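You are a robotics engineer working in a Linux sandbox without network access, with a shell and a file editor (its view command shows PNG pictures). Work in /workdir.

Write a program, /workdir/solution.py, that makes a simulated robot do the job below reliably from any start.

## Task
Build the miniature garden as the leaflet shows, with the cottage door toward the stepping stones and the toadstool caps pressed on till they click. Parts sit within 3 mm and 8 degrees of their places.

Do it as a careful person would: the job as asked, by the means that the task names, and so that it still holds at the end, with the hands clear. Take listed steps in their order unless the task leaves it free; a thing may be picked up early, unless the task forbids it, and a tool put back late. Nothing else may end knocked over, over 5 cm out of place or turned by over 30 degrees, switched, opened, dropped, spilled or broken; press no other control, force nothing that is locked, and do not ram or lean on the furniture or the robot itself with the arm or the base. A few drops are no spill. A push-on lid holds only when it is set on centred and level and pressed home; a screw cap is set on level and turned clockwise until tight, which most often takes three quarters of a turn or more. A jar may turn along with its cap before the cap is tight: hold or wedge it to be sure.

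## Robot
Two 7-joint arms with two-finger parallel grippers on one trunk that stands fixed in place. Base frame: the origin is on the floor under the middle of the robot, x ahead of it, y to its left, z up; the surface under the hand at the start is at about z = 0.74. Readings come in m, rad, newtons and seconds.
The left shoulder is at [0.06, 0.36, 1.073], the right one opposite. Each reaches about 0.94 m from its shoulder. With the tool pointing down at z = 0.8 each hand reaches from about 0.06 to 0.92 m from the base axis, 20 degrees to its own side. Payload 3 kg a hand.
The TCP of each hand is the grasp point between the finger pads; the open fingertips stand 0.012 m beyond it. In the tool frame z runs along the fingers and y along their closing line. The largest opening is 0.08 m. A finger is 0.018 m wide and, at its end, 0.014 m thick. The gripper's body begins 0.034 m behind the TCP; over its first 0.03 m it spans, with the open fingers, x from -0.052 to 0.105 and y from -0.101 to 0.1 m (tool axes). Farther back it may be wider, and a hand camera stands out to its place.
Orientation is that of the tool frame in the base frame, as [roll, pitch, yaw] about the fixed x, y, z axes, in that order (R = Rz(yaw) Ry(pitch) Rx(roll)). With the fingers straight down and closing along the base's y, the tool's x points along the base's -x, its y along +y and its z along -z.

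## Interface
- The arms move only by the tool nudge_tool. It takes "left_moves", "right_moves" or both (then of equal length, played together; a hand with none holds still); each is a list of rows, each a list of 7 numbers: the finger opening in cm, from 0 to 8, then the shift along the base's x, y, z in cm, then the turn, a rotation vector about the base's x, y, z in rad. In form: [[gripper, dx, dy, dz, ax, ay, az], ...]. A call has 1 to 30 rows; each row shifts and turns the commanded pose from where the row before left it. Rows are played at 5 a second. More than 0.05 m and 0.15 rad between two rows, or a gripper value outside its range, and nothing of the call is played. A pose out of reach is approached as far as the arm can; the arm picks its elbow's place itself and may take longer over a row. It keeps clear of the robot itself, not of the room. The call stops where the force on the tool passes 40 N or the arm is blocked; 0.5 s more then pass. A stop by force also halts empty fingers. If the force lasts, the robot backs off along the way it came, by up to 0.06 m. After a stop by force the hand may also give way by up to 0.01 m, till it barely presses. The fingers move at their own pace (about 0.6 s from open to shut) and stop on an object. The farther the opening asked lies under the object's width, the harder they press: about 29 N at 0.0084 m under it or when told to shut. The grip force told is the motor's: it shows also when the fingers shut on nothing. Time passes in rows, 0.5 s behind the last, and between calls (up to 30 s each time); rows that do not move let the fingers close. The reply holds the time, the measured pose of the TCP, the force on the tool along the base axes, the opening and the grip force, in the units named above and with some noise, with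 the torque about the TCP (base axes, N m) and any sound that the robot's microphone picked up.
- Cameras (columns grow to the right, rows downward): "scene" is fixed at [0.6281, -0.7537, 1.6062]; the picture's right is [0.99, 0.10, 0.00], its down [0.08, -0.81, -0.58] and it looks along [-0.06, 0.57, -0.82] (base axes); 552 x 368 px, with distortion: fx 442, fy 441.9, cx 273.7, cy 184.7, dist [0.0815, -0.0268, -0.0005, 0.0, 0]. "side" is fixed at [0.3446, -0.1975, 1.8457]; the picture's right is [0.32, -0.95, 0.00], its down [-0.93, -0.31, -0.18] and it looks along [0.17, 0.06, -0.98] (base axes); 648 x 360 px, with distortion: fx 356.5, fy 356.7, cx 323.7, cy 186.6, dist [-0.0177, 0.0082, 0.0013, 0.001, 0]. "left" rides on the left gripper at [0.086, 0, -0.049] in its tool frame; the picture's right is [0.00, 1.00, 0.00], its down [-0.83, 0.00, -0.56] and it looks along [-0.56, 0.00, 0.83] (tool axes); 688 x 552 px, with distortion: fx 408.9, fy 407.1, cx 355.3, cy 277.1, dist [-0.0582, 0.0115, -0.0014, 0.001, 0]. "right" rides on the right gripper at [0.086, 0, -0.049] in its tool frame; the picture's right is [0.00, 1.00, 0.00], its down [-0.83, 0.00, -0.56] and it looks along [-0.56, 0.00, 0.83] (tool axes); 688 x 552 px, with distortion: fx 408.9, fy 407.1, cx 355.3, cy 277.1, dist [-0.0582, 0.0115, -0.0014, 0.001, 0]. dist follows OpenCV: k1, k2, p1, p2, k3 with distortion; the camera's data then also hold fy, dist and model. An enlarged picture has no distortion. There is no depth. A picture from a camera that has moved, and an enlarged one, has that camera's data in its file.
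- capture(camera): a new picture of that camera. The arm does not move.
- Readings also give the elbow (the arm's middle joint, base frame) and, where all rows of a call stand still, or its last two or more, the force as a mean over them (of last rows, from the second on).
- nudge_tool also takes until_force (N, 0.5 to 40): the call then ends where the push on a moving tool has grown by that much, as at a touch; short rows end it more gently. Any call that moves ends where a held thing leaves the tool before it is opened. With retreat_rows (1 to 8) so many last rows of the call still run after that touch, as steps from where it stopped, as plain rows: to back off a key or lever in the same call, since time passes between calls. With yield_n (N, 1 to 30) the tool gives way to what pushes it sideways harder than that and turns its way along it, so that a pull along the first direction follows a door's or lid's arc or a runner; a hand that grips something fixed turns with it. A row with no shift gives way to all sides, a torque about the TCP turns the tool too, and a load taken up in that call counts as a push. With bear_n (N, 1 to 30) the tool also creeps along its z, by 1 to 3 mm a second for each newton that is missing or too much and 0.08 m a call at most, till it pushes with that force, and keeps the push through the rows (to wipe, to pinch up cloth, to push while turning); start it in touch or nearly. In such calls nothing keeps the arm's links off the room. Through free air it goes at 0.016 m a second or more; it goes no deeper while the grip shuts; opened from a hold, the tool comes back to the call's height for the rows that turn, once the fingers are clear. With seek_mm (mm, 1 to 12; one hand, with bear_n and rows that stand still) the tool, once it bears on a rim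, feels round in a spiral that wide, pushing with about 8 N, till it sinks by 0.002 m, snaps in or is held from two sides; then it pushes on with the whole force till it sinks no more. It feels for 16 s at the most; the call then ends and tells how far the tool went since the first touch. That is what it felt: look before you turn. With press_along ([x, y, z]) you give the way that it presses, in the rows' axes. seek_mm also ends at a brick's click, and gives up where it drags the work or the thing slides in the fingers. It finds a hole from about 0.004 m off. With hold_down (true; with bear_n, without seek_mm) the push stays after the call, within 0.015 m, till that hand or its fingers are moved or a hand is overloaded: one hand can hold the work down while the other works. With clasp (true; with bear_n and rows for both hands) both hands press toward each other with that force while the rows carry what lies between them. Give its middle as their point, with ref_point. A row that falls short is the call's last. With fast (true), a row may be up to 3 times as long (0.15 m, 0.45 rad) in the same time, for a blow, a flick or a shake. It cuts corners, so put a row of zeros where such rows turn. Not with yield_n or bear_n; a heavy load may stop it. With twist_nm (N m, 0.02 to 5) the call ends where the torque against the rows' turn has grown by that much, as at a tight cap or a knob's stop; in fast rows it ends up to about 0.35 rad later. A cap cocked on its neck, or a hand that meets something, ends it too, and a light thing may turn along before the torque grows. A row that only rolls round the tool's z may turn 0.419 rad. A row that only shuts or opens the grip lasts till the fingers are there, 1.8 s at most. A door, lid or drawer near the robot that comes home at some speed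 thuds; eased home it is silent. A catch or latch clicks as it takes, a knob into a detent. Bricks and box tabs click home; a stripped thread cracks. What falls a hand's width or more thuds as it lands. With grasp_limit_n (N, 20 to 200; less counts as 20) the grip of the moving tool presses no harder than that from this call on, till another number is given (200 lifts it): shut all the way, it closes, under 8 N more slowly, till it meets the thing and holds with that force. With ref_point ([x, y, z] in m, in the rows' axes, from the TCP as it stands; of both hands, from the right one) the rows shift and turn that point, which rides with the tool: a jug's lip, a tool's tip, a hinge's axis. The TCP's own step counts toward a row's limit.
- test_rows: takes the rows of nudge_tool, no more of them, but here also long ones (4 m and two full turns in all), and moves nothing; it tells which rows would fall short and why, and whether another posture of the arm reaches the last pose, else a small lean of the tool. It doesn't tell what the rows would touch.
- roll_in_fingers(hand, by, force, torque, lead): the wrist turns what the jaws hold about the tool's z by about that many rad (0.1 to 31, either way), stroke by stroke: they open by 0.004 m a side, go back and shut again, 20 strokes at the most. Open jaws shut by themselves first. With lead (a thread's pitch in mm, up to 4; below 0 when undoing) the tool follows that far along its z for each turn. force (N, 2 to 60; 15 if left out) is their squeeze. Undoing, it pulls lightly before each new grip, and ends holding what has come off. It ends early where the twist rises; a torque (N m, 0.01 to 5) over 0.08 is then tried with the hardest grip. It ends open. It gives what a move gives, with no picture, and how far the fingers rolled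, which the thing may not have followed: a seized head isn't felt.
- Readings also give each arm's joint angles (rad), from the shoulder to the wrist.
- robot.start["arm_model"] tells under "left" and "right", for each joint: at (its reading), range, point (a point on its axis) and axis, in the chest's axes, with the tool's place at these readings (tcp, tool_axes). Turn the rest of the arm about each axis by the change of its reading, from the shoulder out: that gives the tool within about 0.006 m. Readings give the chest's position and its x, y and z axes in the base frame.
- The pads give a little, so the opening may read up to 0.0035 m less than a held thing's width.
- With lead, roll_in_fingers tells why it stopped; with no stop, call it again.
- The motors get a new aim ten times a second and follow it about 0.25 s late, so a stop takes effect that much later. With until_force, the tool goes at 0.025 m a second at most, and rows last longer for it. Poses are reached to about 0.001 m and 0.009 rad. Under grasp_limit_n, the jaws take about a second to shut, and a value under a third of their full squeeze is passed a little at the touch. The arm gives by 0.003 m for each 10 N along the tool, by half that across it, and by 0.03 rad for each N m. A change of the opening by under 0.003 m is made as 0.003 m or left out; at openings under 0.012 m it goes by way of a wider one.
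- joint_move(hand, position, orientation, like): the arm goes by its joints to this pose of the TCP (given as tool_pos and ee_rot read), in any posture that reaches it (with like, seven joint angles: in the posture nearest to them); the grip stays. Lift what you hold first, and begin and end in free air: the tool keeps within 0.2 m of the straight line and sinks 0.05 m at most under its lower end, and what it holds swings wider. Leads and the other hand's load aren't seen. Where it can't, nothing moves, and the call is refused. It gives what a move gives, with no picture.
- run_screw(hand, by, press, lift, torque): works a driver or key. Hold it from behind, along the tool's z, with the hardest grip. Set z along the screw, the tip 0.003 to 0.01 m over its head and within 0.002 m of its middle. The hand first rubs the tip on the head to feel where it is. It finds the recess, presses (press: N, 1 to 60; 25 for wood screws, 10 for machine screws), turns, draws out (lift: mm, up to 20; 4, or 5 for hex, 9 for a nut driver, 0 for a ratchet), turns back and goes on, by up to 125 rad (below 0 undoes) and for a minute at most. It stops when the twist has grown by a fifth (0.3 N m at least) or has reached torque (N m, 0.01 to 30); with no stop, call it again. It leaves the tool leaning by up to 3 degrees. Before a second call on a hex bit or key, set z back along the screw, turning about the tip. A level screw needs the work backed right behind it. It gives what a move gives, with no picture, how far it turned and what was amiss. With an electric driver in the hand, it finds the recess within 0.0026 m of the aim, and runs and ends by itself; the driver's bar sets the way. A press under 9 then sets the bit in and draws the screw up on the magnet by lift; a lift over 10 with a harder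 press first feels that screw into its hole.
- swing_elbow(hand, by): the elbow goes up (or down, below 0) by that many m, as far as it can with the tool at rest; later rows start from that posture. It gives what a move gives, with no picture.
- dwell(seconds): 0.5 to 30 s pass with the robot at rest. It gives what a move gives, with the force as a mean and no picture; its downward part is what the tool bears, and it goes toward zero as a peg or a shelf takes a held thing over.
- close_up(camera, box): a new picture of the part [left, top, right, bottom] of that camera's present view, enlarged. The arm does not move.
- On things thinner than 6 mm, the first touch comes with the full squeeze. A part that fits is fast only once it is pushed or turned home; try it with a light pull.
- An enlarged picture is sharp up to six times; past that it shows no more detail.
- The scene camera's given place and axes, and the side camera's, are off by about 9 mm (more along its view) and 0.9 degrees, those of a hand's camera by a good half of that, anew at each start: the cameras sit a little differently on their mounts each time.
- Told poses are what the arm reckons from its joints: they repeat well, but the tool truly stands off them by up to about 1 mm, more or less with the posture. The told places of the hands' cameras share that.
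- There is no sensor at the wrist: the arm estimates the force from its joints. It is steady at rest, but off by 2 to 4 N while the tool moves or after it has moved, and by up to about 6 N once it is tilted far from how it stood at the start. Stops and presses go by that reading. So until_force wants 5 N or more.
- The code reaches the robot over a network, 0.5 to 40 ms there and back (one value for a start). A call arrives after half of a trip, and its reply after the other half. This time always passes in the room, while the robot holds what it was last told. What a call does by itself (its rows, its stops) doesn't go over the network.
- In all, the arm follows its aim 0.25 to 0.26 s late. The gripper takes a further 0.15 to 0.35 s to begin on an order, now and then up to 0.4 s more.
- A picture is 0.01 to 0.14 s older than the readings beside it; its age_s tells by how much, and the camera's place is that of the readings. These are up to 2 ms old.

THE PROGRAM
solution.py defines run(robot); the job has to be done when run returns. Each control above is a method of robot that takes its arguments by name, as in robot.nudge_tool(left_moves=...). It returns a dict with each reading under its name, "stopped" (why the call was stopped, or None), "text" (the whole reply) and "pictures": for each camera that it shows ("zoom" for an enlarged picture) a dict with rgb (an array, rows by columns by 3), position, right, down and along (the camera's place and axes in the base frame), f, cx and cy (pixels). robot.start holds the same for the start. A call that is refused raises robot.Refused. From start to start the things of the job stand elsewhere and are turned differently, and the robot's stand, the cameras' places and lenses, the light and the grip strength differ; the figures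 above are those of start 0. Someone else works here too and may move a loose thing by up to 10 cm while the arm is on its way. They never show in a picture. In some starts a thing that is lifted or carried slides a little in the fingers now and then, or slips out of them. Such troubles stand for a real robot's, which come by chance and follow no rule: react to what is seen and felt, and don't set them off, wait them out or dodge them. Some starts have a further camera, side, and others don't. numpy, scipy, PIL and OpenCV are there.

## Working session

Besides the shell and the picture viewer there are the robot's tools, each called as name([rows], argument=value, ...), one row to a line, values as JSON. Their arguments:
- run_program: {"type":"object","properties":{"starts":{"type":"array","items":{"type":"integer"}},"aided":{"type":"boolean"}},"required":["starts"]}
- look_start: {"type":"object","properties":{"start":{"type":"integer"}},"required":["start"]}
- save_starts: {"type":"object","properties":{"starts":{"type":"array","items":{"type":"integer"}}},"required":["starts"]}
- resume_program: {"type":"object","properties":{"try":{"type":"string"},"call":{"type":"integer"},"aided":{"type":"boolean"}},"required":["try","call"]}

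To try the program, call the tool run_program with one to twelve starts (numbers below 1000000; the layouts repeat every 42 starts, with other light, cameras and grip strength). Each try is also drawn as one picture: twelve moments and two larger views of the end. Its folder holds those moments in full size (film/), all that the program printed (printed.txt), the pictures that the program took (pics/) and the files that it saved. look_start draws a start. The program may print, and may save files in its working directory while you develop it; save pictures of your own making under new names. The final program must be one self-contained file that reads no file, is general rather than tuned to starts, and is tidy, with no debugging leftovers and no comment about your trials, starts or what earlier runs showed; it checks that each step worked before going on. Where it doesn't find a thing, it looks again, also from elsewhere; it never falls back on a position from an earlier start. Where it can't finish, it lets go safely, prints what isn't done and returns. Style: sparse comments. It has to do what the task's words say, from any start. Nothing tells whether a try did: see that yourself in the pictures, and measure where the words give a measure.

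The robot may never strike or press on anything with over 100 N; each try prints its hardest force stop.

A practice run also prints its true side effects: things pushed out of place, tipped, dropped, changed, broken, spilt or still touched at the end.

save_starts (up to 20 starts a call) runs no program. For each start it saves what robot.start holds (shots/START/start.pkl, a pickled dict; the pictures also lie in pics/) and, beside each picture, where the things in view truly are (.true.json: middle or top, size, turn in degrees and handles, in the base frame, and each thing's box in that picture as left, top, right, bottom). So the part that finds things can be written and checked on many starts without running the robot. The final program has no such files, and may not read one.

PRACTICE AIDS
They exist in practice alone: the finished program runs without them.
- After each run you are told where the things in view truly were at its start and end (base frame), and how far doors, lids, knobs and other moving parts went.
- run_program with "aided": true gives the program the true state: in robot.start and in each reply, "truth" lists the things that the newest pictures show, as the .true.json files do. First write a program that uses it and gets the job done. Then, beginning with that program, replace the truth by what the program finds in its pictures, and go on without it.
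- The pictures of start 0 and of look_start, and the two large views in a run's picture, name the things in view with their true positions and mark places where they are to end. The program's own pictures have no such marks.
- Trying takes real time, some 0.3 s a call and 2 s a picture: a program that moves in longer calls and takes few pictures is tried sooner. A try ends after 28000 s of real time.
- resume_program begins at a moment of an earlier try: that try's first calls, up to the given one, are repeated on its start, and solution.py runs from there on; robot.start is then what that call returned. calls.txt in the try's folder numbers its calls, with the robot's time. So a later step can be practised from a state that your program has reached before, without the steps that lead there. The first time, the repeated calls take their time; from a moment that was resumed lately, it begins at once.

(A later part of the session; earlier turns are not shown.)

```bash
cd /workdir; ls -la . src dev runs; cat src/a_geom.py src/b_kit.py
```

```text
.:
total 36
drwxr-xr-x  8 agent agent 4096 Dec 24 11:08 .
drwxr-xr-x 22 root  root  4096 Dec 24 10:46 ..
drwxr-xr-x  2 agent agent 4096 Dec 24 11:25 dev
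drwxr-xr-x  2 agent agent 4096 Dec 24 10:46 pics
drwxr-xr-x  8 agent agent 4096 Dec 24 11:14 runs
drwxr-xr-x 22 agent agent 4096 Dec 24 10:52 shots
-rw-r--r--  1 agent agent 3144 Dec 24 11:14 solution.py
drwxr-xr-x  2 agent agent 4096 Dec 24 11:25 src
drwxr-xr-x  3 agent agent 4096 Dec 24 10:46 start0

dev:
total 40
drwxr-xr-x 2 agent agent 4096 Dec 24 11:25 .
drwxr-xr-x 8 agent agent 4096 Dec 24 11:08 ..
-rw-r--r-- 1 agent agent 3127 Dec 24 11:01 ba0.py
-rw-r--r-- 1 agent agent  300 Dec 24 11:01 cal0.pkl
-rw-r--r-- 1 agent agent 1808 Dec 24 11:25 feas.py
-rw-r--r-- 1 agent agent 1672 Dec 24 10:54 lib0.py
-rw-r--r-- 1 agent agent 2260 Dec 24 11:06 meas.py
-rw-r--r-- 1 agent agent 5754 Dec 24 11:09 parts0.py
-rw-r--r-- 1 agent agent 1524 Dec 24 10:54 util.py

runs:
total 32
drwxr-xr-x 8 agent agent 4096 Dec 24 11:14 .
drwxr-xr-x 8 agent agent 4096 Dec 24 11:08 ..
drwxr-xr-x 4 agent agent 4096 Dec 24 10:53 002_start0
drwxr-xr-x 4 agent agent 4096 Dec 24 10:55 003_start0
drwxr-xr-x 4 agent agent 4096 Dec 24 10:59 004_start0
drwxr-xr-x 4 agent agent 4096 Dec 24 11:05 005_start0
drwxr-xr-x 4 agent agent 4096 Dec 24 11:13 006_start0
drwxr-xr-x 4 agent agent 4096 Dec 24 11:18 007_start0

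src:
total 44
drwxr-xr-x 2 agent agent 4096 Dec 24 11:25 .
drwxr-xr-x 8 agent agent 4096 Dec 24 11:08 ..
-rw-r--r-- 1 agent agent 4884 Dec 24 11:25 a_geom.py
-rw-r--r-- 1 agent agent 7662 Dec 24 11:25 b_kit.py
-rw-r--r-- 1 agent agent 6552 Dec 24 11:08 c_view.py
-rw-r--r-- 1 agent agent 5759 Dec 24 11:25 d_arm.py
-rw-r--r-- 1 agent agent 3705 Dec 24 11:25 e_plan.py
"""Builds the miniature garden. All lengths are in mm; poses are 4 x 4 matrices in the robot's base frame."""
import itertools

import cv2
import numpy as np
from scipy.ndimage import map_coordinates
from scipy.optimize import least_squares
from scipy.spatial import ConvexHull, cKDTree
from scipy.spatial.transform import Rotation

rad, deg, norm = np.radians, np.degrees, np.linalg.norm
UP = np.array([0.0, 0.0, 1.0])


# ---------------------------------------------------------------- geometry

def turn(vector):
    return Rotation.from_rotvec(np.array(vector, float)).as_matrix()


def turn_of(matrix):
    return Rotation.from_matrix(matrix[:3, :3]).as_rotvec()


def pose(place=(0, 0, 0), rot=None, yaw=0.0):
    T = np.eye(4)
    T[:3, :3] = turn(UP * yaw) if rot is None else rot
    T[:3, 3] = place
    return T


def inv(T):
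    return pose(-T[:3, :3].T @ T[:3, 3], T[:3, :3].T)


def carry(T, points):
    return np.asarray(points, float) @ T[:3, :3].T + T[:3, 3]


def shifted(T, by):
    return pose(T[:3, 3] + by, T[:3, :3])


def twisted(T, twist, about):
    R = turn(twist[3:])
    return pose(about + R @ (T[:3, 3] - about) + twist[:3], R @ T[:3, :3])


def yaw_of(T):
    return np.arctan2(T[1, 0] - T[0, 1], T[0, 0] + T[1, 1])


def tilt_of(T):
    return np.arccos(np.clip(T[2, 2], -1, 1))


def wrap(angle, period=2 * np.pi):
    return (angle + period / 2) % period - period / 2


def unit(v):
    return v / np.maximum(norm(v, axis=-1, keepdims=True), 1e-12)


class Solid:
    """A convex body of one material."""

    def __init__(self, points, material):
        self.points, self.material = np.array(points, float), material
        hull = ConvexHull(self.points)
        eq = hull.equations
        self.planes = eq[np.unique(eq.round(4), axis=0, return_index=True)[1]]
        a, k = np.nonzero(hull.neighbors > np.arange(len(eq))[:, None])
        b = hull.neighbors[a, k]
        ends = np.c_[hull.simplices[a, (k + 1) % 3], hull.simplices[a, (k + 2) % 3]]
        bent = (eq[a, :3] * eq[b, :3]).sum(1) < 0.99999
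        self.ends, self.sides = ends[bent], np.stack([eq[a[bent]], eq[b[bent]]], 1)


class Shape:
    """A rigid thing made of convex solids."""

    def __init__(self, solids):
        self.solids = solids
        self.points = np.vstack([s.points for s in solids])
        self.low, self.high = self.points.min(0), self.points.max(0)
        self.middle = (self.low + self.high) / 2
        self.radius = norm(self.points - self.middle, axis=1).max()
        self.planes = np.vstack([s.planes for s in solids])
        self.first = np.cumsum([0] + [len(s.planes) for s in solids[:-1]])
        offsets = np.cumsum([0] + [len(s.points) for s in solids[:-1]])
        self.ends = np.vstack([s.ends + o for s, o in zip(solids, offsets)])
        self.sides = np.vstack([s.sides for s in solids])
        self.materials = np.array([s.material for s in solids])

    def cast(self, origin, rays):
        """Depth, solid and normal where unit rays first meet the shape."""
        depth, solid, normal = np.full(len(rays), np.inf), np.full(len(rays), -1), np.zeros((len(rays), 3))
        near = np.nonzero(norm(np.cross(rays, self.middle - origin), axis=1) < self.radius)[0]
        if len(near):
            slope = rays[near] @ self.planes[:, :3].T
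            t = -(self.planes[:, :3] @ origin + self.planes[:, 3]) / np.where(abs(slope) < 1e-9, 1e-9, slope)
            entry = np.where(slope < -1e-9, t, -np.inf)
            enter = np.maximum.reduceat(entry, self.first, axis=1)
            leave = np.minimum.reduceat(np.where(slope < -1e-9, np.inf, t), self.first, axis=1)
            enter[(enter > leave) | (enter < 0)] = np.inf
            depth[near] = enter.min(1)
            met = np.isfinite(depth[near])
            solid[near[met]] = enter[met].argmin(1)
            normal[near[met]] = self.planes[(entry[met] == depth[near[met], None]).argmax(1), :3]
        return depth, solid, normal

    def distance(self, points):
        """A lower bound of the points' distances from the shape, negative inside."""
        return np.maximum.reduceat(points @ self.planes[:, :3].T + self.planes[:, 3], self.first, axis=1).min(1)


def box(xs, ys, zs, material):
    return Solid(list(itertools.product(xs, ys, zs)), material)


def pm(half, middle=0.0):
    return middle - half, middle + half


def ring(r, z, n=32, phase=0.0):
    a = phase + np.arange(n) * 2 * np.pi / n
    return np.c_[r * np.cos(a), r * np.sin(a), np.full(n, z)]


def lathe(profile, material, n=32, phase=0.0):
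    return Solid(np.vstack([ring(r, z, n, phase) for r, z in profile]), material)


def square(profile, material):
    return lathe([(w / np.sqrt(2), z) for w, z in profile], material, 4, np.pi / 4)


def prism(outline, span, axis, material):
    return Solid([np.insert(np.array(p, float), axis, s) for p in outline for s in span], material)


# ---------------------------------------------------------------- the kit

LAWN, FLOOR = 17.5, 10.0
HOLES = [(-94, 45), (-92, -15), (58, 22), (104, -20)]
SLOTS = [(-20, 40, 49, 41), (35, -40, 67, 27), (-88, -66, 57, 13), (92, 66, 57, 13)]
STONES = [(-20, 8), (-26, -8), (-22, -24), (-12, -39)]
BUSHES = [(22, 68, 12), (-41, -69, 12), (108, -64, 15)]


def scalloped(profile, material):
    rings = [(ring(out, z, 12), ring(dent, z, 12, np.pi / 12), z) for out, dent, z in profile]
    return [Solid([p for out, dent, z in rings for p in (out[k], dent[k], dent[k - 1], (0, 0, z))], material)
            for k in range(12)]


def cottage_solids():
    arch = [(-10 + 7 * np.cos(a), 31.3 + 4.5 * np.sin(a)) for a in np.linspace(0, np.pi, 7)]
    solids = [box(pm(24), pm(20), (1, 12), "grey"), box(pm(23), pm(19), (0, 1), "grey"),
              prism([(-17, 12), (-3, 12)] + arch, (-20.6, -20), 1, "door"),
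              box(pm(6, 11), (-20.5, -20), (26, 38.5), "yellow")]
    for s in (-1, 1):
        solids += [box(pm(23.95), (s * 19.95, s * 16.4), (12, 51.7), "cream"),
                   box((s * 23.95, s * 20.4), pm(19.95), (12, 51.7), "cream"),
                   box((s * 24, s * 24.5), pm(6), (26, 38.5), "yellow")]
    return solids


def roof_solids():
    gable = [(-25, 7.1), (25, 7.1), (-25, 11), (25, 11), (0, 30.9)]
    solids = [box(pm(20), pm(16), (0, 7.1), "tile")]
    for s in (-1, 1):
        solids += [prism(gable, (s * 5.75, s * 26.95), 0, "tile"),
                   prism([(s * 25, 7.1), (s * 25, 11), (s * 5.75, 7.1), (s * 5.75, 26.3)], pm(5.75), 0, "tile")]
    return solids


def bridge_solids():
    def rail(x):
        return 33.5 - 6.5 * (x / 27) ** 2

    def deck(x):
        return 20.4 - 9.4 * (x / 33) ** 2

    planks, rails = np.linspace(-33, 33, 10), np.linspace(-28.3, 28.3, 7)
    solids = [box(pm(33), pm(13), (1, 7.5), "blue"), box(pm(32), pm(12), (0, 1), "blue")]
    solids += [prism([(x, deck(x) - d) for x in ends for d in (0, 2.6)], pm(13), 1, "plank")
               for ends in zip(planks, planks[1:])]
    for y in pm(11.5):
        solids += [box(pm(1.45, x), pm(1.45, y), (deck(x) - 1, rail(x)), "rail") for x in (-26, -9, 9, 26)]
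        solids += [Solid([(x, y + u, rail(x) + v) for x in ends for u, v, _ in ring(1.55, 0, 10)], "rail")
                   for ends in zip(rails, rails[1:])]
    return solids


def fence_solids():
    solids = [box(pm(28), pm(6), (1, 7.5), "grass"), box(pm(27), pm(5), (0, 1), "grass")]
    solids += [prism([(x - 3, 7.5), (x + 3, 7.5), (x - 3, 33.5), (x + 3, 33.5), (x, 37.4)], pm(1.9), 1, "white")
               for x in (np.arange(6) - 2.5) * 9.6]
    return solids + [box(pm(24), pm(0.9), pm(1.5, z), "white") for z in (15, 28)]


class Kind:
    """A kind of part.

    period: the turn after which it looks the same (0: round); keyed: whether its turn matters in the garden.
    grips: (directions of the closing line in degrees, width, heights of the pads, shifts across, penalty).
    entry: how far it sinks from first touch to its seat.
    """

    def __init__(self, name, solids, period, keyed, entry, grips):
        self.name, self.shape, self.keyed, self.entry, self.grips = name, Shape(solids), keyed, entry, grips
        self.period = rad(period)
        self.cloud = skin(self.shape, 4.0)
        self.span = norm(self.shape.points[:, :2], axis=1).max()


def skin(shape, spacing):
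    """Points spread over the convex hull of a shape."""
    points = [shape.points[ConvexHull(shape.points).vertices]]
    for a, b, c in shape.points[ConvexHull(shape.points).simplices]:
        n = int(max(norm(b - a), norm(c - a), norm(c - b)) / spacing * 2) + 1
        u, v = np.nonzero(np.add.outer(np.arange(n + 1), np.arange(n + 1)) <= n)
        points.append(a + np.outer(u, b - a) / n + np.outer(v, c - a) / n)
    points = np.vstack(points)
    return points[np.unique((points / spacing).round(), axis=0, return_index=True)[1]]


ANY, SQUARE, ACROSS, ALONG = range(0, 360, 10), range(0, 360, 90), (90, 270), (0, 180)
TRUNK = Kind("fir trunk", [lathe([(7, 0), (8, 1), (8, 8), (7.5, 30)], "bark"),
                           lathe([(4, 30), (4, 66), (2.5, 68)], "bark")],
             0, False, 7.5, [(ANY, 8, (46,), (0,), 0)])
COTTAGE = Kind("cottage", cottage_solids(), 360, True, 7.5,
               [(ACROSS, 40, (41,), (0,), 0), (ALONG, 48, (43,), (0,), 0.3)])
TIER = Kind("lower fir tier", scalloped([(26.9, 25.1, 0), (26.9, 25.1, 8.8), (12, 12, 23.8)], "darkfir")
            + [lathe([(4.5, 23), (4.5, 23.82)], "black")],
            30, False, 38, [(range(15, 360, 30), 52, (10.5, 12, 13.5), (0,), 0)])
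ROOF = Kind("cottage roof", roof_solids(), 180, True, 7,
            [(ALONG, 54, (18,), (0,), 0), (ACROSS, 50, (11.5, 14), (0,), 3)])
TOP = Kind("fir top", scalloped([(19.65, 18.5, 0), (19.65, 18.6, 8.3), (10.4, 10.2, 20)], "fir")
           + [lathe([(10.4, 20), (0.1, 41.8)], "fir", 24)],
           30, False, 14, [(range(15, 360, 30), 38, (10.5, 12, 13.5), (0,), 0)])
CHIMNEY = Kind("chimney", [square([(8.6, 0), (10.6, 1), (10.6, 29.1)], "grey"),
                           square([(14, 29.1), (14, 37.7)], "stone"), lathe([(3.8, 37), (3.8, 37.8)], "black")],
               90, True, 16, [(SQUARE, 14, (33,), (0,), 0)])
LAMP = Kind("lamp post", [lathe([(7, 0), (8, 1), (8, 9), (3, 14)], "black"), lathe([(3, 14), (3, 44.5)], "black"),
                          square([(12.6, 44.5), (12.6, 58)], "yellow"), square([(14.9, 58), (2.8, 66)], "black")],
            90, True, 7.5, [(SQUARE, 15, (47,), (0,), 0)])
BRIDGE = Kind("footbridge", bridge_solids(), 180, True, 7.5, [(ACROSS, 26, (26.5,), (0,), 0)])
FENCE = Kind("picket fence", fence_solids(), 180, True, 7.5,
             [(ACROSS, 4, (26,), (0, -10, 10, -19, 19), 0), (ALONG, 54, (25,), (0,), 2)])
STEM = Kind("toadstool stem", [lathe([(7, 0), (8, 1), (8, 9)], "cream"), lathe([(8, 9), (8.5, 14.3), (6, 28)], "cream"),
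                               lathe([(3, 28), (3, 33), (1.8, 34.8)], "cream")],
            0, False, 7.5, [(ANY, 17, (18.5, 21), (0,), 0)])
CAP = Kind("toadstool cap", [lathe([(16, 0), (16, 8.8), (14.2, 12), (11.1, 15.3), (6, 17.6), (0.5, 18.5)], "red")],
           0, False, 7, [(ANY, 32, (10.5, 12, 13.5), (0,), 0)])

# The leaflet's order: kind, seat in the base's frame, and the earlier step that it rests on.
STEPS = [(TRUNK, (-94, 45, FLOOR), None), (COTTAGE, (-20, 40, FLOOR), None),
         (TIER, (-94, 45, 40), 0), (ROOF, (-20, 40, 55), 1),
         (TOP, (-94, 45, 64), 0), (CHIMNEY, (-20, 40, 70), 3),
         (LAMP, (104, -20, FLOOR), None), (BRIDGE, (35, -40, FLOOR), None),
         (FENCE, (-88, -66, FLOOR), None), (FENCE, (92, 66, FLOOR), None),
         (STEM, (-92, -15, FLOOR), None), (STEM, (58, 22, FLOOR), None),
         (CAP, (-92, -15, 38), 10), (CAP, (58, 22, 38), 11)]
KINDS = list(dict.fromkeys(kind for kind, _, _ in STEPS))

SLAB = Shape([box(pm(130), pm(85), (0, LAWN), "grass")])
SHRUBS = Shape([Solid(np.vstack([ring(r + 1, LAWN, 10), ring(r, LAWN + 7, 10), ring(r / 2, LAWN + 11, 10)]) + (x, y, 0),
                      "grass") for x, y, r in BUSHES])
BASE_CLOUD = np.vstack([ring(r * k, LAWN + h, 10) + (x, y, 0) for x, y, r in BUSHES for k, h in ((1, 1), (0.5, 6))])

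# The leaflet's frame: on the table under the middle of its front edge, x pointing behind it.
LEAN = np.array([0.5, 0, 0.866])
BOARD = Shape([prism([(0, 5), (4, 2.5), (148.5, 262.2), (152.5, 259.7)], pm(210), 1, "white")])
STAND = Shape([box((2, 200), pm(210), (0, 4), "white"), prism([(4, 4), (200, 4), (120, 205)], pm(8), 1, "white")])
LEAFLET_CLOUD = np.vstack([skin(Shape([s]), 8.0) for s in BOARD.solids + STAND.solids])
LEAFLET_DEPTH = 215
```

```bash
cd /workdir; cat src/c_view.py src/d_arm.py src/e_plan.py
```

```text
# ---------------------------------------------------------------- pictures

class View:
    """A picture without distortion, with the pose of its camera."""

    def __init__(self, picture, mount=np.eye(4)):
        self.rgb, self.f = np.ascontiguousarray(picture["rgb"]), float(picture["f"])
        self.centre = np.array([picture["cx"], picture["cy"]], float)
        self.size = np.array(self.rgb.shape[1::-1])
        self.valid = np.ones(self.rgb.shape[:2], bool)
        if picture.get("dist") is not None:
            lens = [np.array([[self.f, 0, self.centre[0]], [0, fy, self.centre[1]], [0, 0, 1]])
                    for fy in (picture.get("fy", self.f), self.f)]
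            u, v = cv2.initUndistortRectifyMap(lens[0], np.array(picture["dist"], float), None, lens[1],
                                               tuple(map(int, self.size)), cv2.CV_32FC1)
            self.rgb = cv2.remap(self.rgb, u, v, cv2.INTER_CUBIC, borderMode=cv2.BORDER_REPLICATE)
            self.valid = (u > 0) & (v > 0) & (u < self.size[0] - 1) & (v < self.size[1] - 1)
        axes = np.array([picture["right"], picture["down"], picture["along"]], float).T
        self.told = pose(np.array(picture["position"]) * 1000, Rotation.from_matrix(axes).as_matrix())
        self.T = self.told @ mount
        self.blockers = []

    @property
    def eye(self):
        return self.T[:3, 3]

    def project(self, points):
        p = carry(inv(self.T), points)
        return p[..., :2] / np.maximum(p[..., 2:], 1.0) * self.f + self.centre

    def rays(self, pixels):
        p = (np.asarray(pixels, float) - self.centre) / self.f
        return unit(np.concatenate([p, np.ones_like(p[..., :1])], -1) @ self.T[:3, :3].T)

    def on_level(self, pixels, z):
        d = self.rays(pixels)
        return self.eye + d * (z - self.eye[2]) / np.minimum(d[..., 2:], -1e-3)

    def inside(self, pixels, margin=2):
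        return ((pixels > margin) & (pixels < self.size - 1 - margin)).all(-1)

    def sample(self, image, pixels):
        q = pixels.astype(np.float32)
        return cv2.remap(image, q[..., 0], q[..., 1], cv2.INTER_LINEAR, borderMode=cv2.BORDER_REPLICATE)

    def unhidden(self, points, others=()):
        rays, far = unit(points - self.eye), norm(points - self.eye, axis=1)
        seen = np.ones(len(points), bool)
        for shape, T in [*self.blockers, *others]:
            seen &= shape.cast(carry(inv(T), self.eye), rays @ T[:3, :3])[0] > far - 0.5
        return seen


def along_edges(a, b, spacing):
    """Evenly spread points on the segments a-b: their segments and fractions."""
    length = norm(b - a, axis=1)
    total = np.cumsum(length)
    at = np.arange(spacing / 2, total[-1], spacing)
    k = np.searchsorted(total, at)
    return k, 1 - (total[k] - at) / length[k]


def outline(shape, eye, spacing):
    """Points and tangents of the edges of a shape that show from the eye."""
    front = shape.sides[..., :3] @ eye + shape.sides[..., 3] > 0
    sharp = (shape.sides[:, 0, :3] * shape.sides[:, 1, :3]).sum(1) < 0.75
    ends = shape.ends[(front[:, 0] != front[:, 1]) | (front.all(1) & sharp)]
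    k, part = along_edges(shape.points[ends[:, 0]], shape.points[ends[:, 1]], spacing)
    a, b = shape.points[ends[k, 0]], shape.points[ends[k, 1]]
    points, tangents = a + (b - a) * part[:, None], unit(b - a)
    across = np.cross(unit(points - eye), tangents)
    far = norm(points - eye, axis=1)
    (d0, s0, n0), (d1, s1, n1) = [shape.cast(eye, unit(points + e * unit(across) - eye)) for e in (0.1, -0.1)]
    d0, d1 = np.minimum(d0 - far, 1e3), np.minimum(d1 - far, 1e3)
    differ = (shape.materials[s0] != shape.materials[s1]) | ((n0 * n1).sum(1) < 0.75) | (abs(d0 - d1) > 5)
    keep = differ & (abs(np.minimum(d0, d1)) < 3) & (norm(across, axis=1) > 0.3)
    rim = (s0 < 0) | (s1 < 0)
    return points[keep], tangents[keep], rim[keep], (ends[k][keep], part[keep])


class Edges:
    """How strongly a picture changes across the edges of a model, at a range of offsets from them."""
    STEPS = 20

    def __init__(self, view, T, local, tangents, reach, others=(), colour=None):
        points, tangents = carry(T, local), tangents @ T[:3, :3].T
        pixels = view.project(points)
        way = unit(view.project(points + 0.1 * tangents) - pixels)
        self.scale = view.f / np.median(carry(inv(view.T), points)[:, 2])
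        self.step = max(reach * self.scale / self.STEPS, 0.35)
        self.offsets = np.arange(-self.STEPS, self.STEPS + 1) * self.step
        self.keep = keep = view.inside(pixels, 3) & view.unhidden(points, others)
        self.view, self.local, self.pixels, way = view, local[keep], pixels[keep], way[keep]
        self.normals = np.c_[-way[:, 1], way[:, 0]]
        self.strength = np.zeros((len(way), len(self.offsets)))
        if not keep.any():
            return
        image = cv2.GaussianBlur(view.rgb.astype(np.float32), (0, 0), max(0.6, 0.7 * self.step))
        grid = self.pixels[:, None] + self.offsets[:, None] * self.normals[:, None]
        slide = max(1.0, 0.3 * self.scale) * way[:, None]
        profile = sum(view.sample(image, grid + s * slide) for s in (-1, 0, 1)) / 3
        change = np.gradient(profile, axis=1) * max(1.0, 1.0 / self.step)
        if colour is None:
            self.strength = norm(change, axis=2)
        else:
            self.strength = np.maximum((change * colour[keep, None]).sum(2), 0)

    def matches(self, reach):
        """For each point the offset of the best edge within reach, and its weight."""
        s, reach = self.strength, max(reach * self.scale, 1.5)
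        peak = np.zeros_like(s)
        peak[:, 1:-1] = s[:, 1:-1] * ((s[:, 1:-1] >= s[:, :-2]) & (s[:, 1:-1] > s[:, 2:]))
        k = (np.sqrt(peak) * np.exp(-(self.offsets / reach) ** 2) * (abs(self.offsets) <= reach)).argmax(1)
        rows, k = np.arange(len(s)), np.clip(k, 1, s.shape[1] - 2)
        a, b, c = s[rows, k - 1], s[rows, k], s[rows, k + 1]
        offset = self.offsets[k] + self.step * np.clip(0.5 * (a - c) / np.minimum(a - 2 * b + c, -1e-6), -0.5, 0.5)
        weight = np.clip(peak[rows, k] / 8 - 0.2, 0, 1) * (abs(offset) <= reach)
        return offset, weight

    def jacobian(self, T, about):
        """Pixels across each edge per unit of twist of the model."""
        points = carry(T, self.local)
        p = carry(inv(self.view.T), points)
        g = np.c_[self.normals, -(self.normals * p[:, :2]).sum(1) / p[:, 2]] * self.view.f / p[:, 2:]
        g = g @ self.view.T[:3, :3].T
        return np.c_[g, np.cross(points - about, g)]


# ---------------------------------------------------------------- arms

DOWN = np.diag([-1.0, 1.0, -1.0])
LENS = pose((86.3, 0, -48.5), np.array([[0, 1, 0], [-0.8273, 0, -0.5618], [-0.5618, 0, 0.8273]]).T)
LENS[:3, :3] = Rotation.from_matrix(LENS[:3, :3]).as_matrix()
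PAD_AHEAD = 3.6
# Boxes in the tool frame (x, y, z ranges); a finger's y counts outward from its pad's face.
FINGER = np.array([[pm(9), (0, 14), (-5, 12)], [pm(10), (8, 21), (-14, -5)], [pm(10.5), (13, 26.5), (-34, -14)]])
BODY = np.array([[pm(21), pm(103), (-60, -34)], [pm(27), pm(105), (-128, -60)], [(-53, -20), pm(18), (-81, -43)],
                 [(78, 112), pm(14), (-81, -46)], [(20, 85), pm(7), (-98, -66)],
                 [pm(46), pm(33), (-260, -90)], [pm(33), pm(46), (-260, -90)], [pm(30), pm(92), (-158, -110)]])


def hand_rot(yaw, pitch=0.0, roll=0.0):
    """Fingers down, turned by yaw; pitch swings them about their closing line, toward the camera's side if above 0."""
    return turn(UP * yaw) @ turn((roll, 0, 0)) @ turn((0, pitch, 0)) @ DOWN


def corners(boxes):
    return np.array([p for b in boxes for p in itertools.product(*b)], float)


def box_distance(points, boxes):
    best = np.full(points[0].shape, np.inf, np.float32)
    for b in np.asarray(boxes, np.float32):
        squared = sum(np.maximum(abs(p - (lo + hi) / 2) - (hi - lo) / 2, 0) ** 2 for p, (lo, hi) in zip(points, b))
        np.minimum(best, squared, out=best)
    return np.sqrt(best)


def fingers_shape(opening, swell=0.0):
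    half, solids = opening / 2, []
    for s in (-1, 1):
        solids += [box(pm(9 + swell), (s * (half - swell), s * (half + 14.5 + swell)), (-5.5 - swell, 12.3 + swell), "black"),
                   prism([(s * (half + y), z) for y, z in ((7 - swell, -4), (15 + swell, -4), (19 - swell, -23),
                                                           (27 + swell, -23))], pm(10.5 + swell), 0, "white"),
                   box(pm(10.5 + swell), (s * (half + 13 - swell), s * (half + 27 + swell)), (-36, -22), "white")]
    return Shape(solids)


class Chain:
    """The kinematics of one arm, for many poses at once."""

    def __init__(self, model, chest):
        self.rest, self.limits = np.array(model["at"]), np.array(model["range"])
        self.points = carry(chest, np.array(model["point"]) * 1000)
        self.axes = unit(np.array(model["axis"])) @ chest[:3, :3].T
        axes = Rotation.from_matrix(np.array(model["tool_axes"]).T).as_matrix()
        self.tool = chest @ pose(np.array(model["tcp"]) * 1000, axes)
        self.shoulder, self.sense = self.points[0], np.sign(self.axes[0, 2])

    def forward(self, q):
        R, t = np.tile(np.eye(3), (len(q), 1, 1)), np.zeros((len(q), 3))
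        points, axes = [], []
        for point, axis, angle in zip(self.points, self.axes, (q - self.rest).T):
            points.append(R @ point + t)
            axes.append(R @ axis)
            R = R @ turn(np.outer(angle, axis))
            t = points[-1] - R @ point
        return R @ self.tool[:3, :3], R @ self.tool[:3, 3] + t, np.stack(points, 1), np.stack(axes, 1)

    def split(self, tools):
        """Bearing from the shoulder, lean of the tool, and its turn as the last joint would have to make it."""
        wrist = tools[:, :3, 3] - 210 * tools[:, :3, 2] - self.shoulder
        bearing = np.arctan2(wrist[:, 1], wrist[:, 0])
        z = tools[:, :3, 2]
        lean = unit(np.cross(-UP, z)) * np.arccos(np.clip(-z[:, 2:], -1, 1))
        x = np.einsum("nji,nj->ni", turn(lean), tools[:, :3, 0])
        middle = bearing - self.sense * self.limits[6].mean()
        return bearing, lean, middle + wrap(np.arctan2(-x[:, 1], -x[:, 0]) - middle)

    def solve(self, tools):
        """Joint angles with the elbow up, and how far they stay from the arm's limits (below 0: out of reach)."""
        bearing, _, yaw = self.split(tools)
        q = np.tile([0, 0.4, 0, 1.8, 0, 0.9, 0], (len(tools), 1))
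        q[:, 0], q[:, 6] = self.sense * bearing, self.sense * (bearing - yaw)
        ease = np.array([1, 1, 0.15, 1, 1, 1, 1])
        for _ in range(25):
            R, p, points, axes = self.forward(q)
            miss = np.c_[(tools[:, :3, 3] - p) / 300, Rotation.from_matrix(tools[:, :3, :3] @ R.transpose(0, 2, 1)).as_rotvec()]
            J = np.concatenate([np.cross(axes, p[:, None] - points) / 300, axes], 2) * ease[:, None]
            step = ease * (J @ np.linalg.solve(J.transpose(0, 2, 1) @ J + 1e-3 * np.eye(6), miss[..., None]))[..., 0]
            q += step / np.maximum(1, abs(step).max(1, keepdims=True) / 0.4)
            q[:, 3] = np.maximum(q[:, 3], 0.5)
        slack = np.minimum(q - self.limits[:, 0], self.limits[:, 1] - q).min(1) - 0.08
        slack = np.minimum(slack, q[:, 3] - 0.58)
        return q, np.where(norm(miss, axis=1) < 0.004, slack, -1)

    def balls(self, q):
        """Centres of the balls, 55 mm in radius, that cover the wrist and the forearm."""
        _, _, points, axes = self.forward(q)
        wrist, elbow, side = points[:, 5], points[:, 3], axes[:, 5]
        along = [wrist + (elbow - wrist) * k for k in (0, 0.2, 0.4)]
        return np.stack([*(p + s * side for p in along for s in (-65, 0, 65)), elbow, (wrist + elbow) / 2], 1)

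    def between(self, a, b, spacing, angle):
        """Poses from a (left out) to b, turning the way round that the last joint allows."""
        _, lean, yaw = self.split(np.array([a, b]))
        swing = abs(yaw[1] - yaw[0]) + norm(lean[1] - lean[0])
        n = int(max(norm(b[:3, 3] - a[:3, 3]) / spacing, swing / angle)) + 1
        return [pose(a[:3, 3] + k * (b[:3, 3] - a[:3, 3]),
                     turn(lean[0] + k * (lean[1] - lean[0])) @ hand_rot(yaw[0] + k * (yaw[1] - yaw[0])))
                for k in np.arange(1, n + 1) / n]


# ---------------------------------------------------------------- clearance and grasps

class Room:
    """What the hand must keep off: a cloud of points, the table, the garden's base and the wall behind the leaflet."""

    def __init__(self, table, base, leaflet, clouds):
        self.table, self.base, self.leaflet = table, base, leaflet
        self.cloud = np.vstack([*clouds, carry(base, BASE_CLOUD), carry(leaflet, LEAFLET_CLOUD)]).astype(np.float32)
        self.tree = cKDTree(self.cloud)

    def height(self, points):
        wall = LEAFLET_DEPTH - carry(inv(self.leaflet), points)[..., 0]
        slab = (abs(carry(inv(self.base), points) - SLAB.middle) - SLAB.high + SLAB.middle).max(-1)
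        return np.minimum(np.minimum(points[..., 2] - self.table, slab), wall)

    def clearance(self, tools, opening, load=None):
        """For each tool pose the room round the hand, and the gap under the fingertips."""
        opening = np.broadcast_to(opening, len(tools))
        room, gap = np.full(len(tools), 60.0), np.zeros(len(tools))
        boxes = BODY if load is None else np.vstack([BODY, [load]])
        tips = corners(FINGER[:1]) - corners([[pm(1), (0, 0), (0, 1)]])
        for i, (T, half) in enumerate(zip(tools, opening / 2)):
            out = tips + (0, half, 0)
            gap[i] = self.height(carry(T, np.vstack([out, out * (1, -1, 1)]))).min()
            room[i] = min(room[i], self.height(carry(T, corners(boxes))).min())
            near = self.tree.query_ball_point(carry(T, (15, 0, -100)), 185)
            if near:
                x, y, z = carry(inv(T), self.cloud[near]).T.astype(np.float32)
                room[i] = min(room[i], box_distance((x, y, z), boxes).min(),
                              box_distance((x, abs(y) - np.float32(half), z), FINGER).min())
        return room, gap

    def judge(self, chain, tools, opening, load=None):
        """Room round hand and arm, gap under the fingertips and slack of the joints, for each tool pose."""
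        tools = np.array(tools)
        q, slack = chain.solve(tools)
        room, gap, ok = np.full(len(tools), -1.0), np.full(len(tools), -1.0), slack > 0
        if ok.any():
            room[ok], gap[ok] = self.clearance(tools[ok], np.broadcast_to(opening, len(tools))[ok], load)
            balls = chain.balls(q[ok])
            free = np.minimum(self.tree.query(balls, distance_upper_bound=120)[0], self.height(balls)).min(1) - 55
            room[ok] = np.minimum(room[ok], free)
        return room, gap, slack


class Grasp:
    """The tool's pose in a part's frame. A part that is caught off centre or askew is drawn in as the fingers shut."""

    def __init__(self, tool, width, cost, opening=None, drawn=False):
        self.tool, self.width, self.cost, self.drawn = tool, width, cost, drawn
        self.opening = min(max(width + 10, 16), 80) if opening is None else opening
        self.release = max(width + 6, 14)


def grasps_of(kind, awkward=False):
    found = []
    for directions, width, heights, shifts, penalty in kind.grips:
        for direction, pitch, shift in itertools.product(directions, range(-60, 31, 10), shifts):
            R = hand_rot(rad(direction - 90), rad(pitch))
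            sunk = 8.4 * np.cos(rad(pitch)) + 8 * abs(np.sin(rad(pitch)))
            height = next((h for h in heights if h - sunk >= heights[0] - 8.5), heights[-1])
            pads = turn(UP * rad(direction - 90)) @ (shift, 0, height)
            tool = pose(pads - PAD_AHEAD * R[:, 2], R)
            if box_distance(carry(inv(tool), kind.cloud).T, BODY).min() > 4:
                found.append(Grasp(tool, width, penalty + (pitch / 25) ** 2 + abs(pitch) / 30 + abs(shift) / 20))
    return found
```

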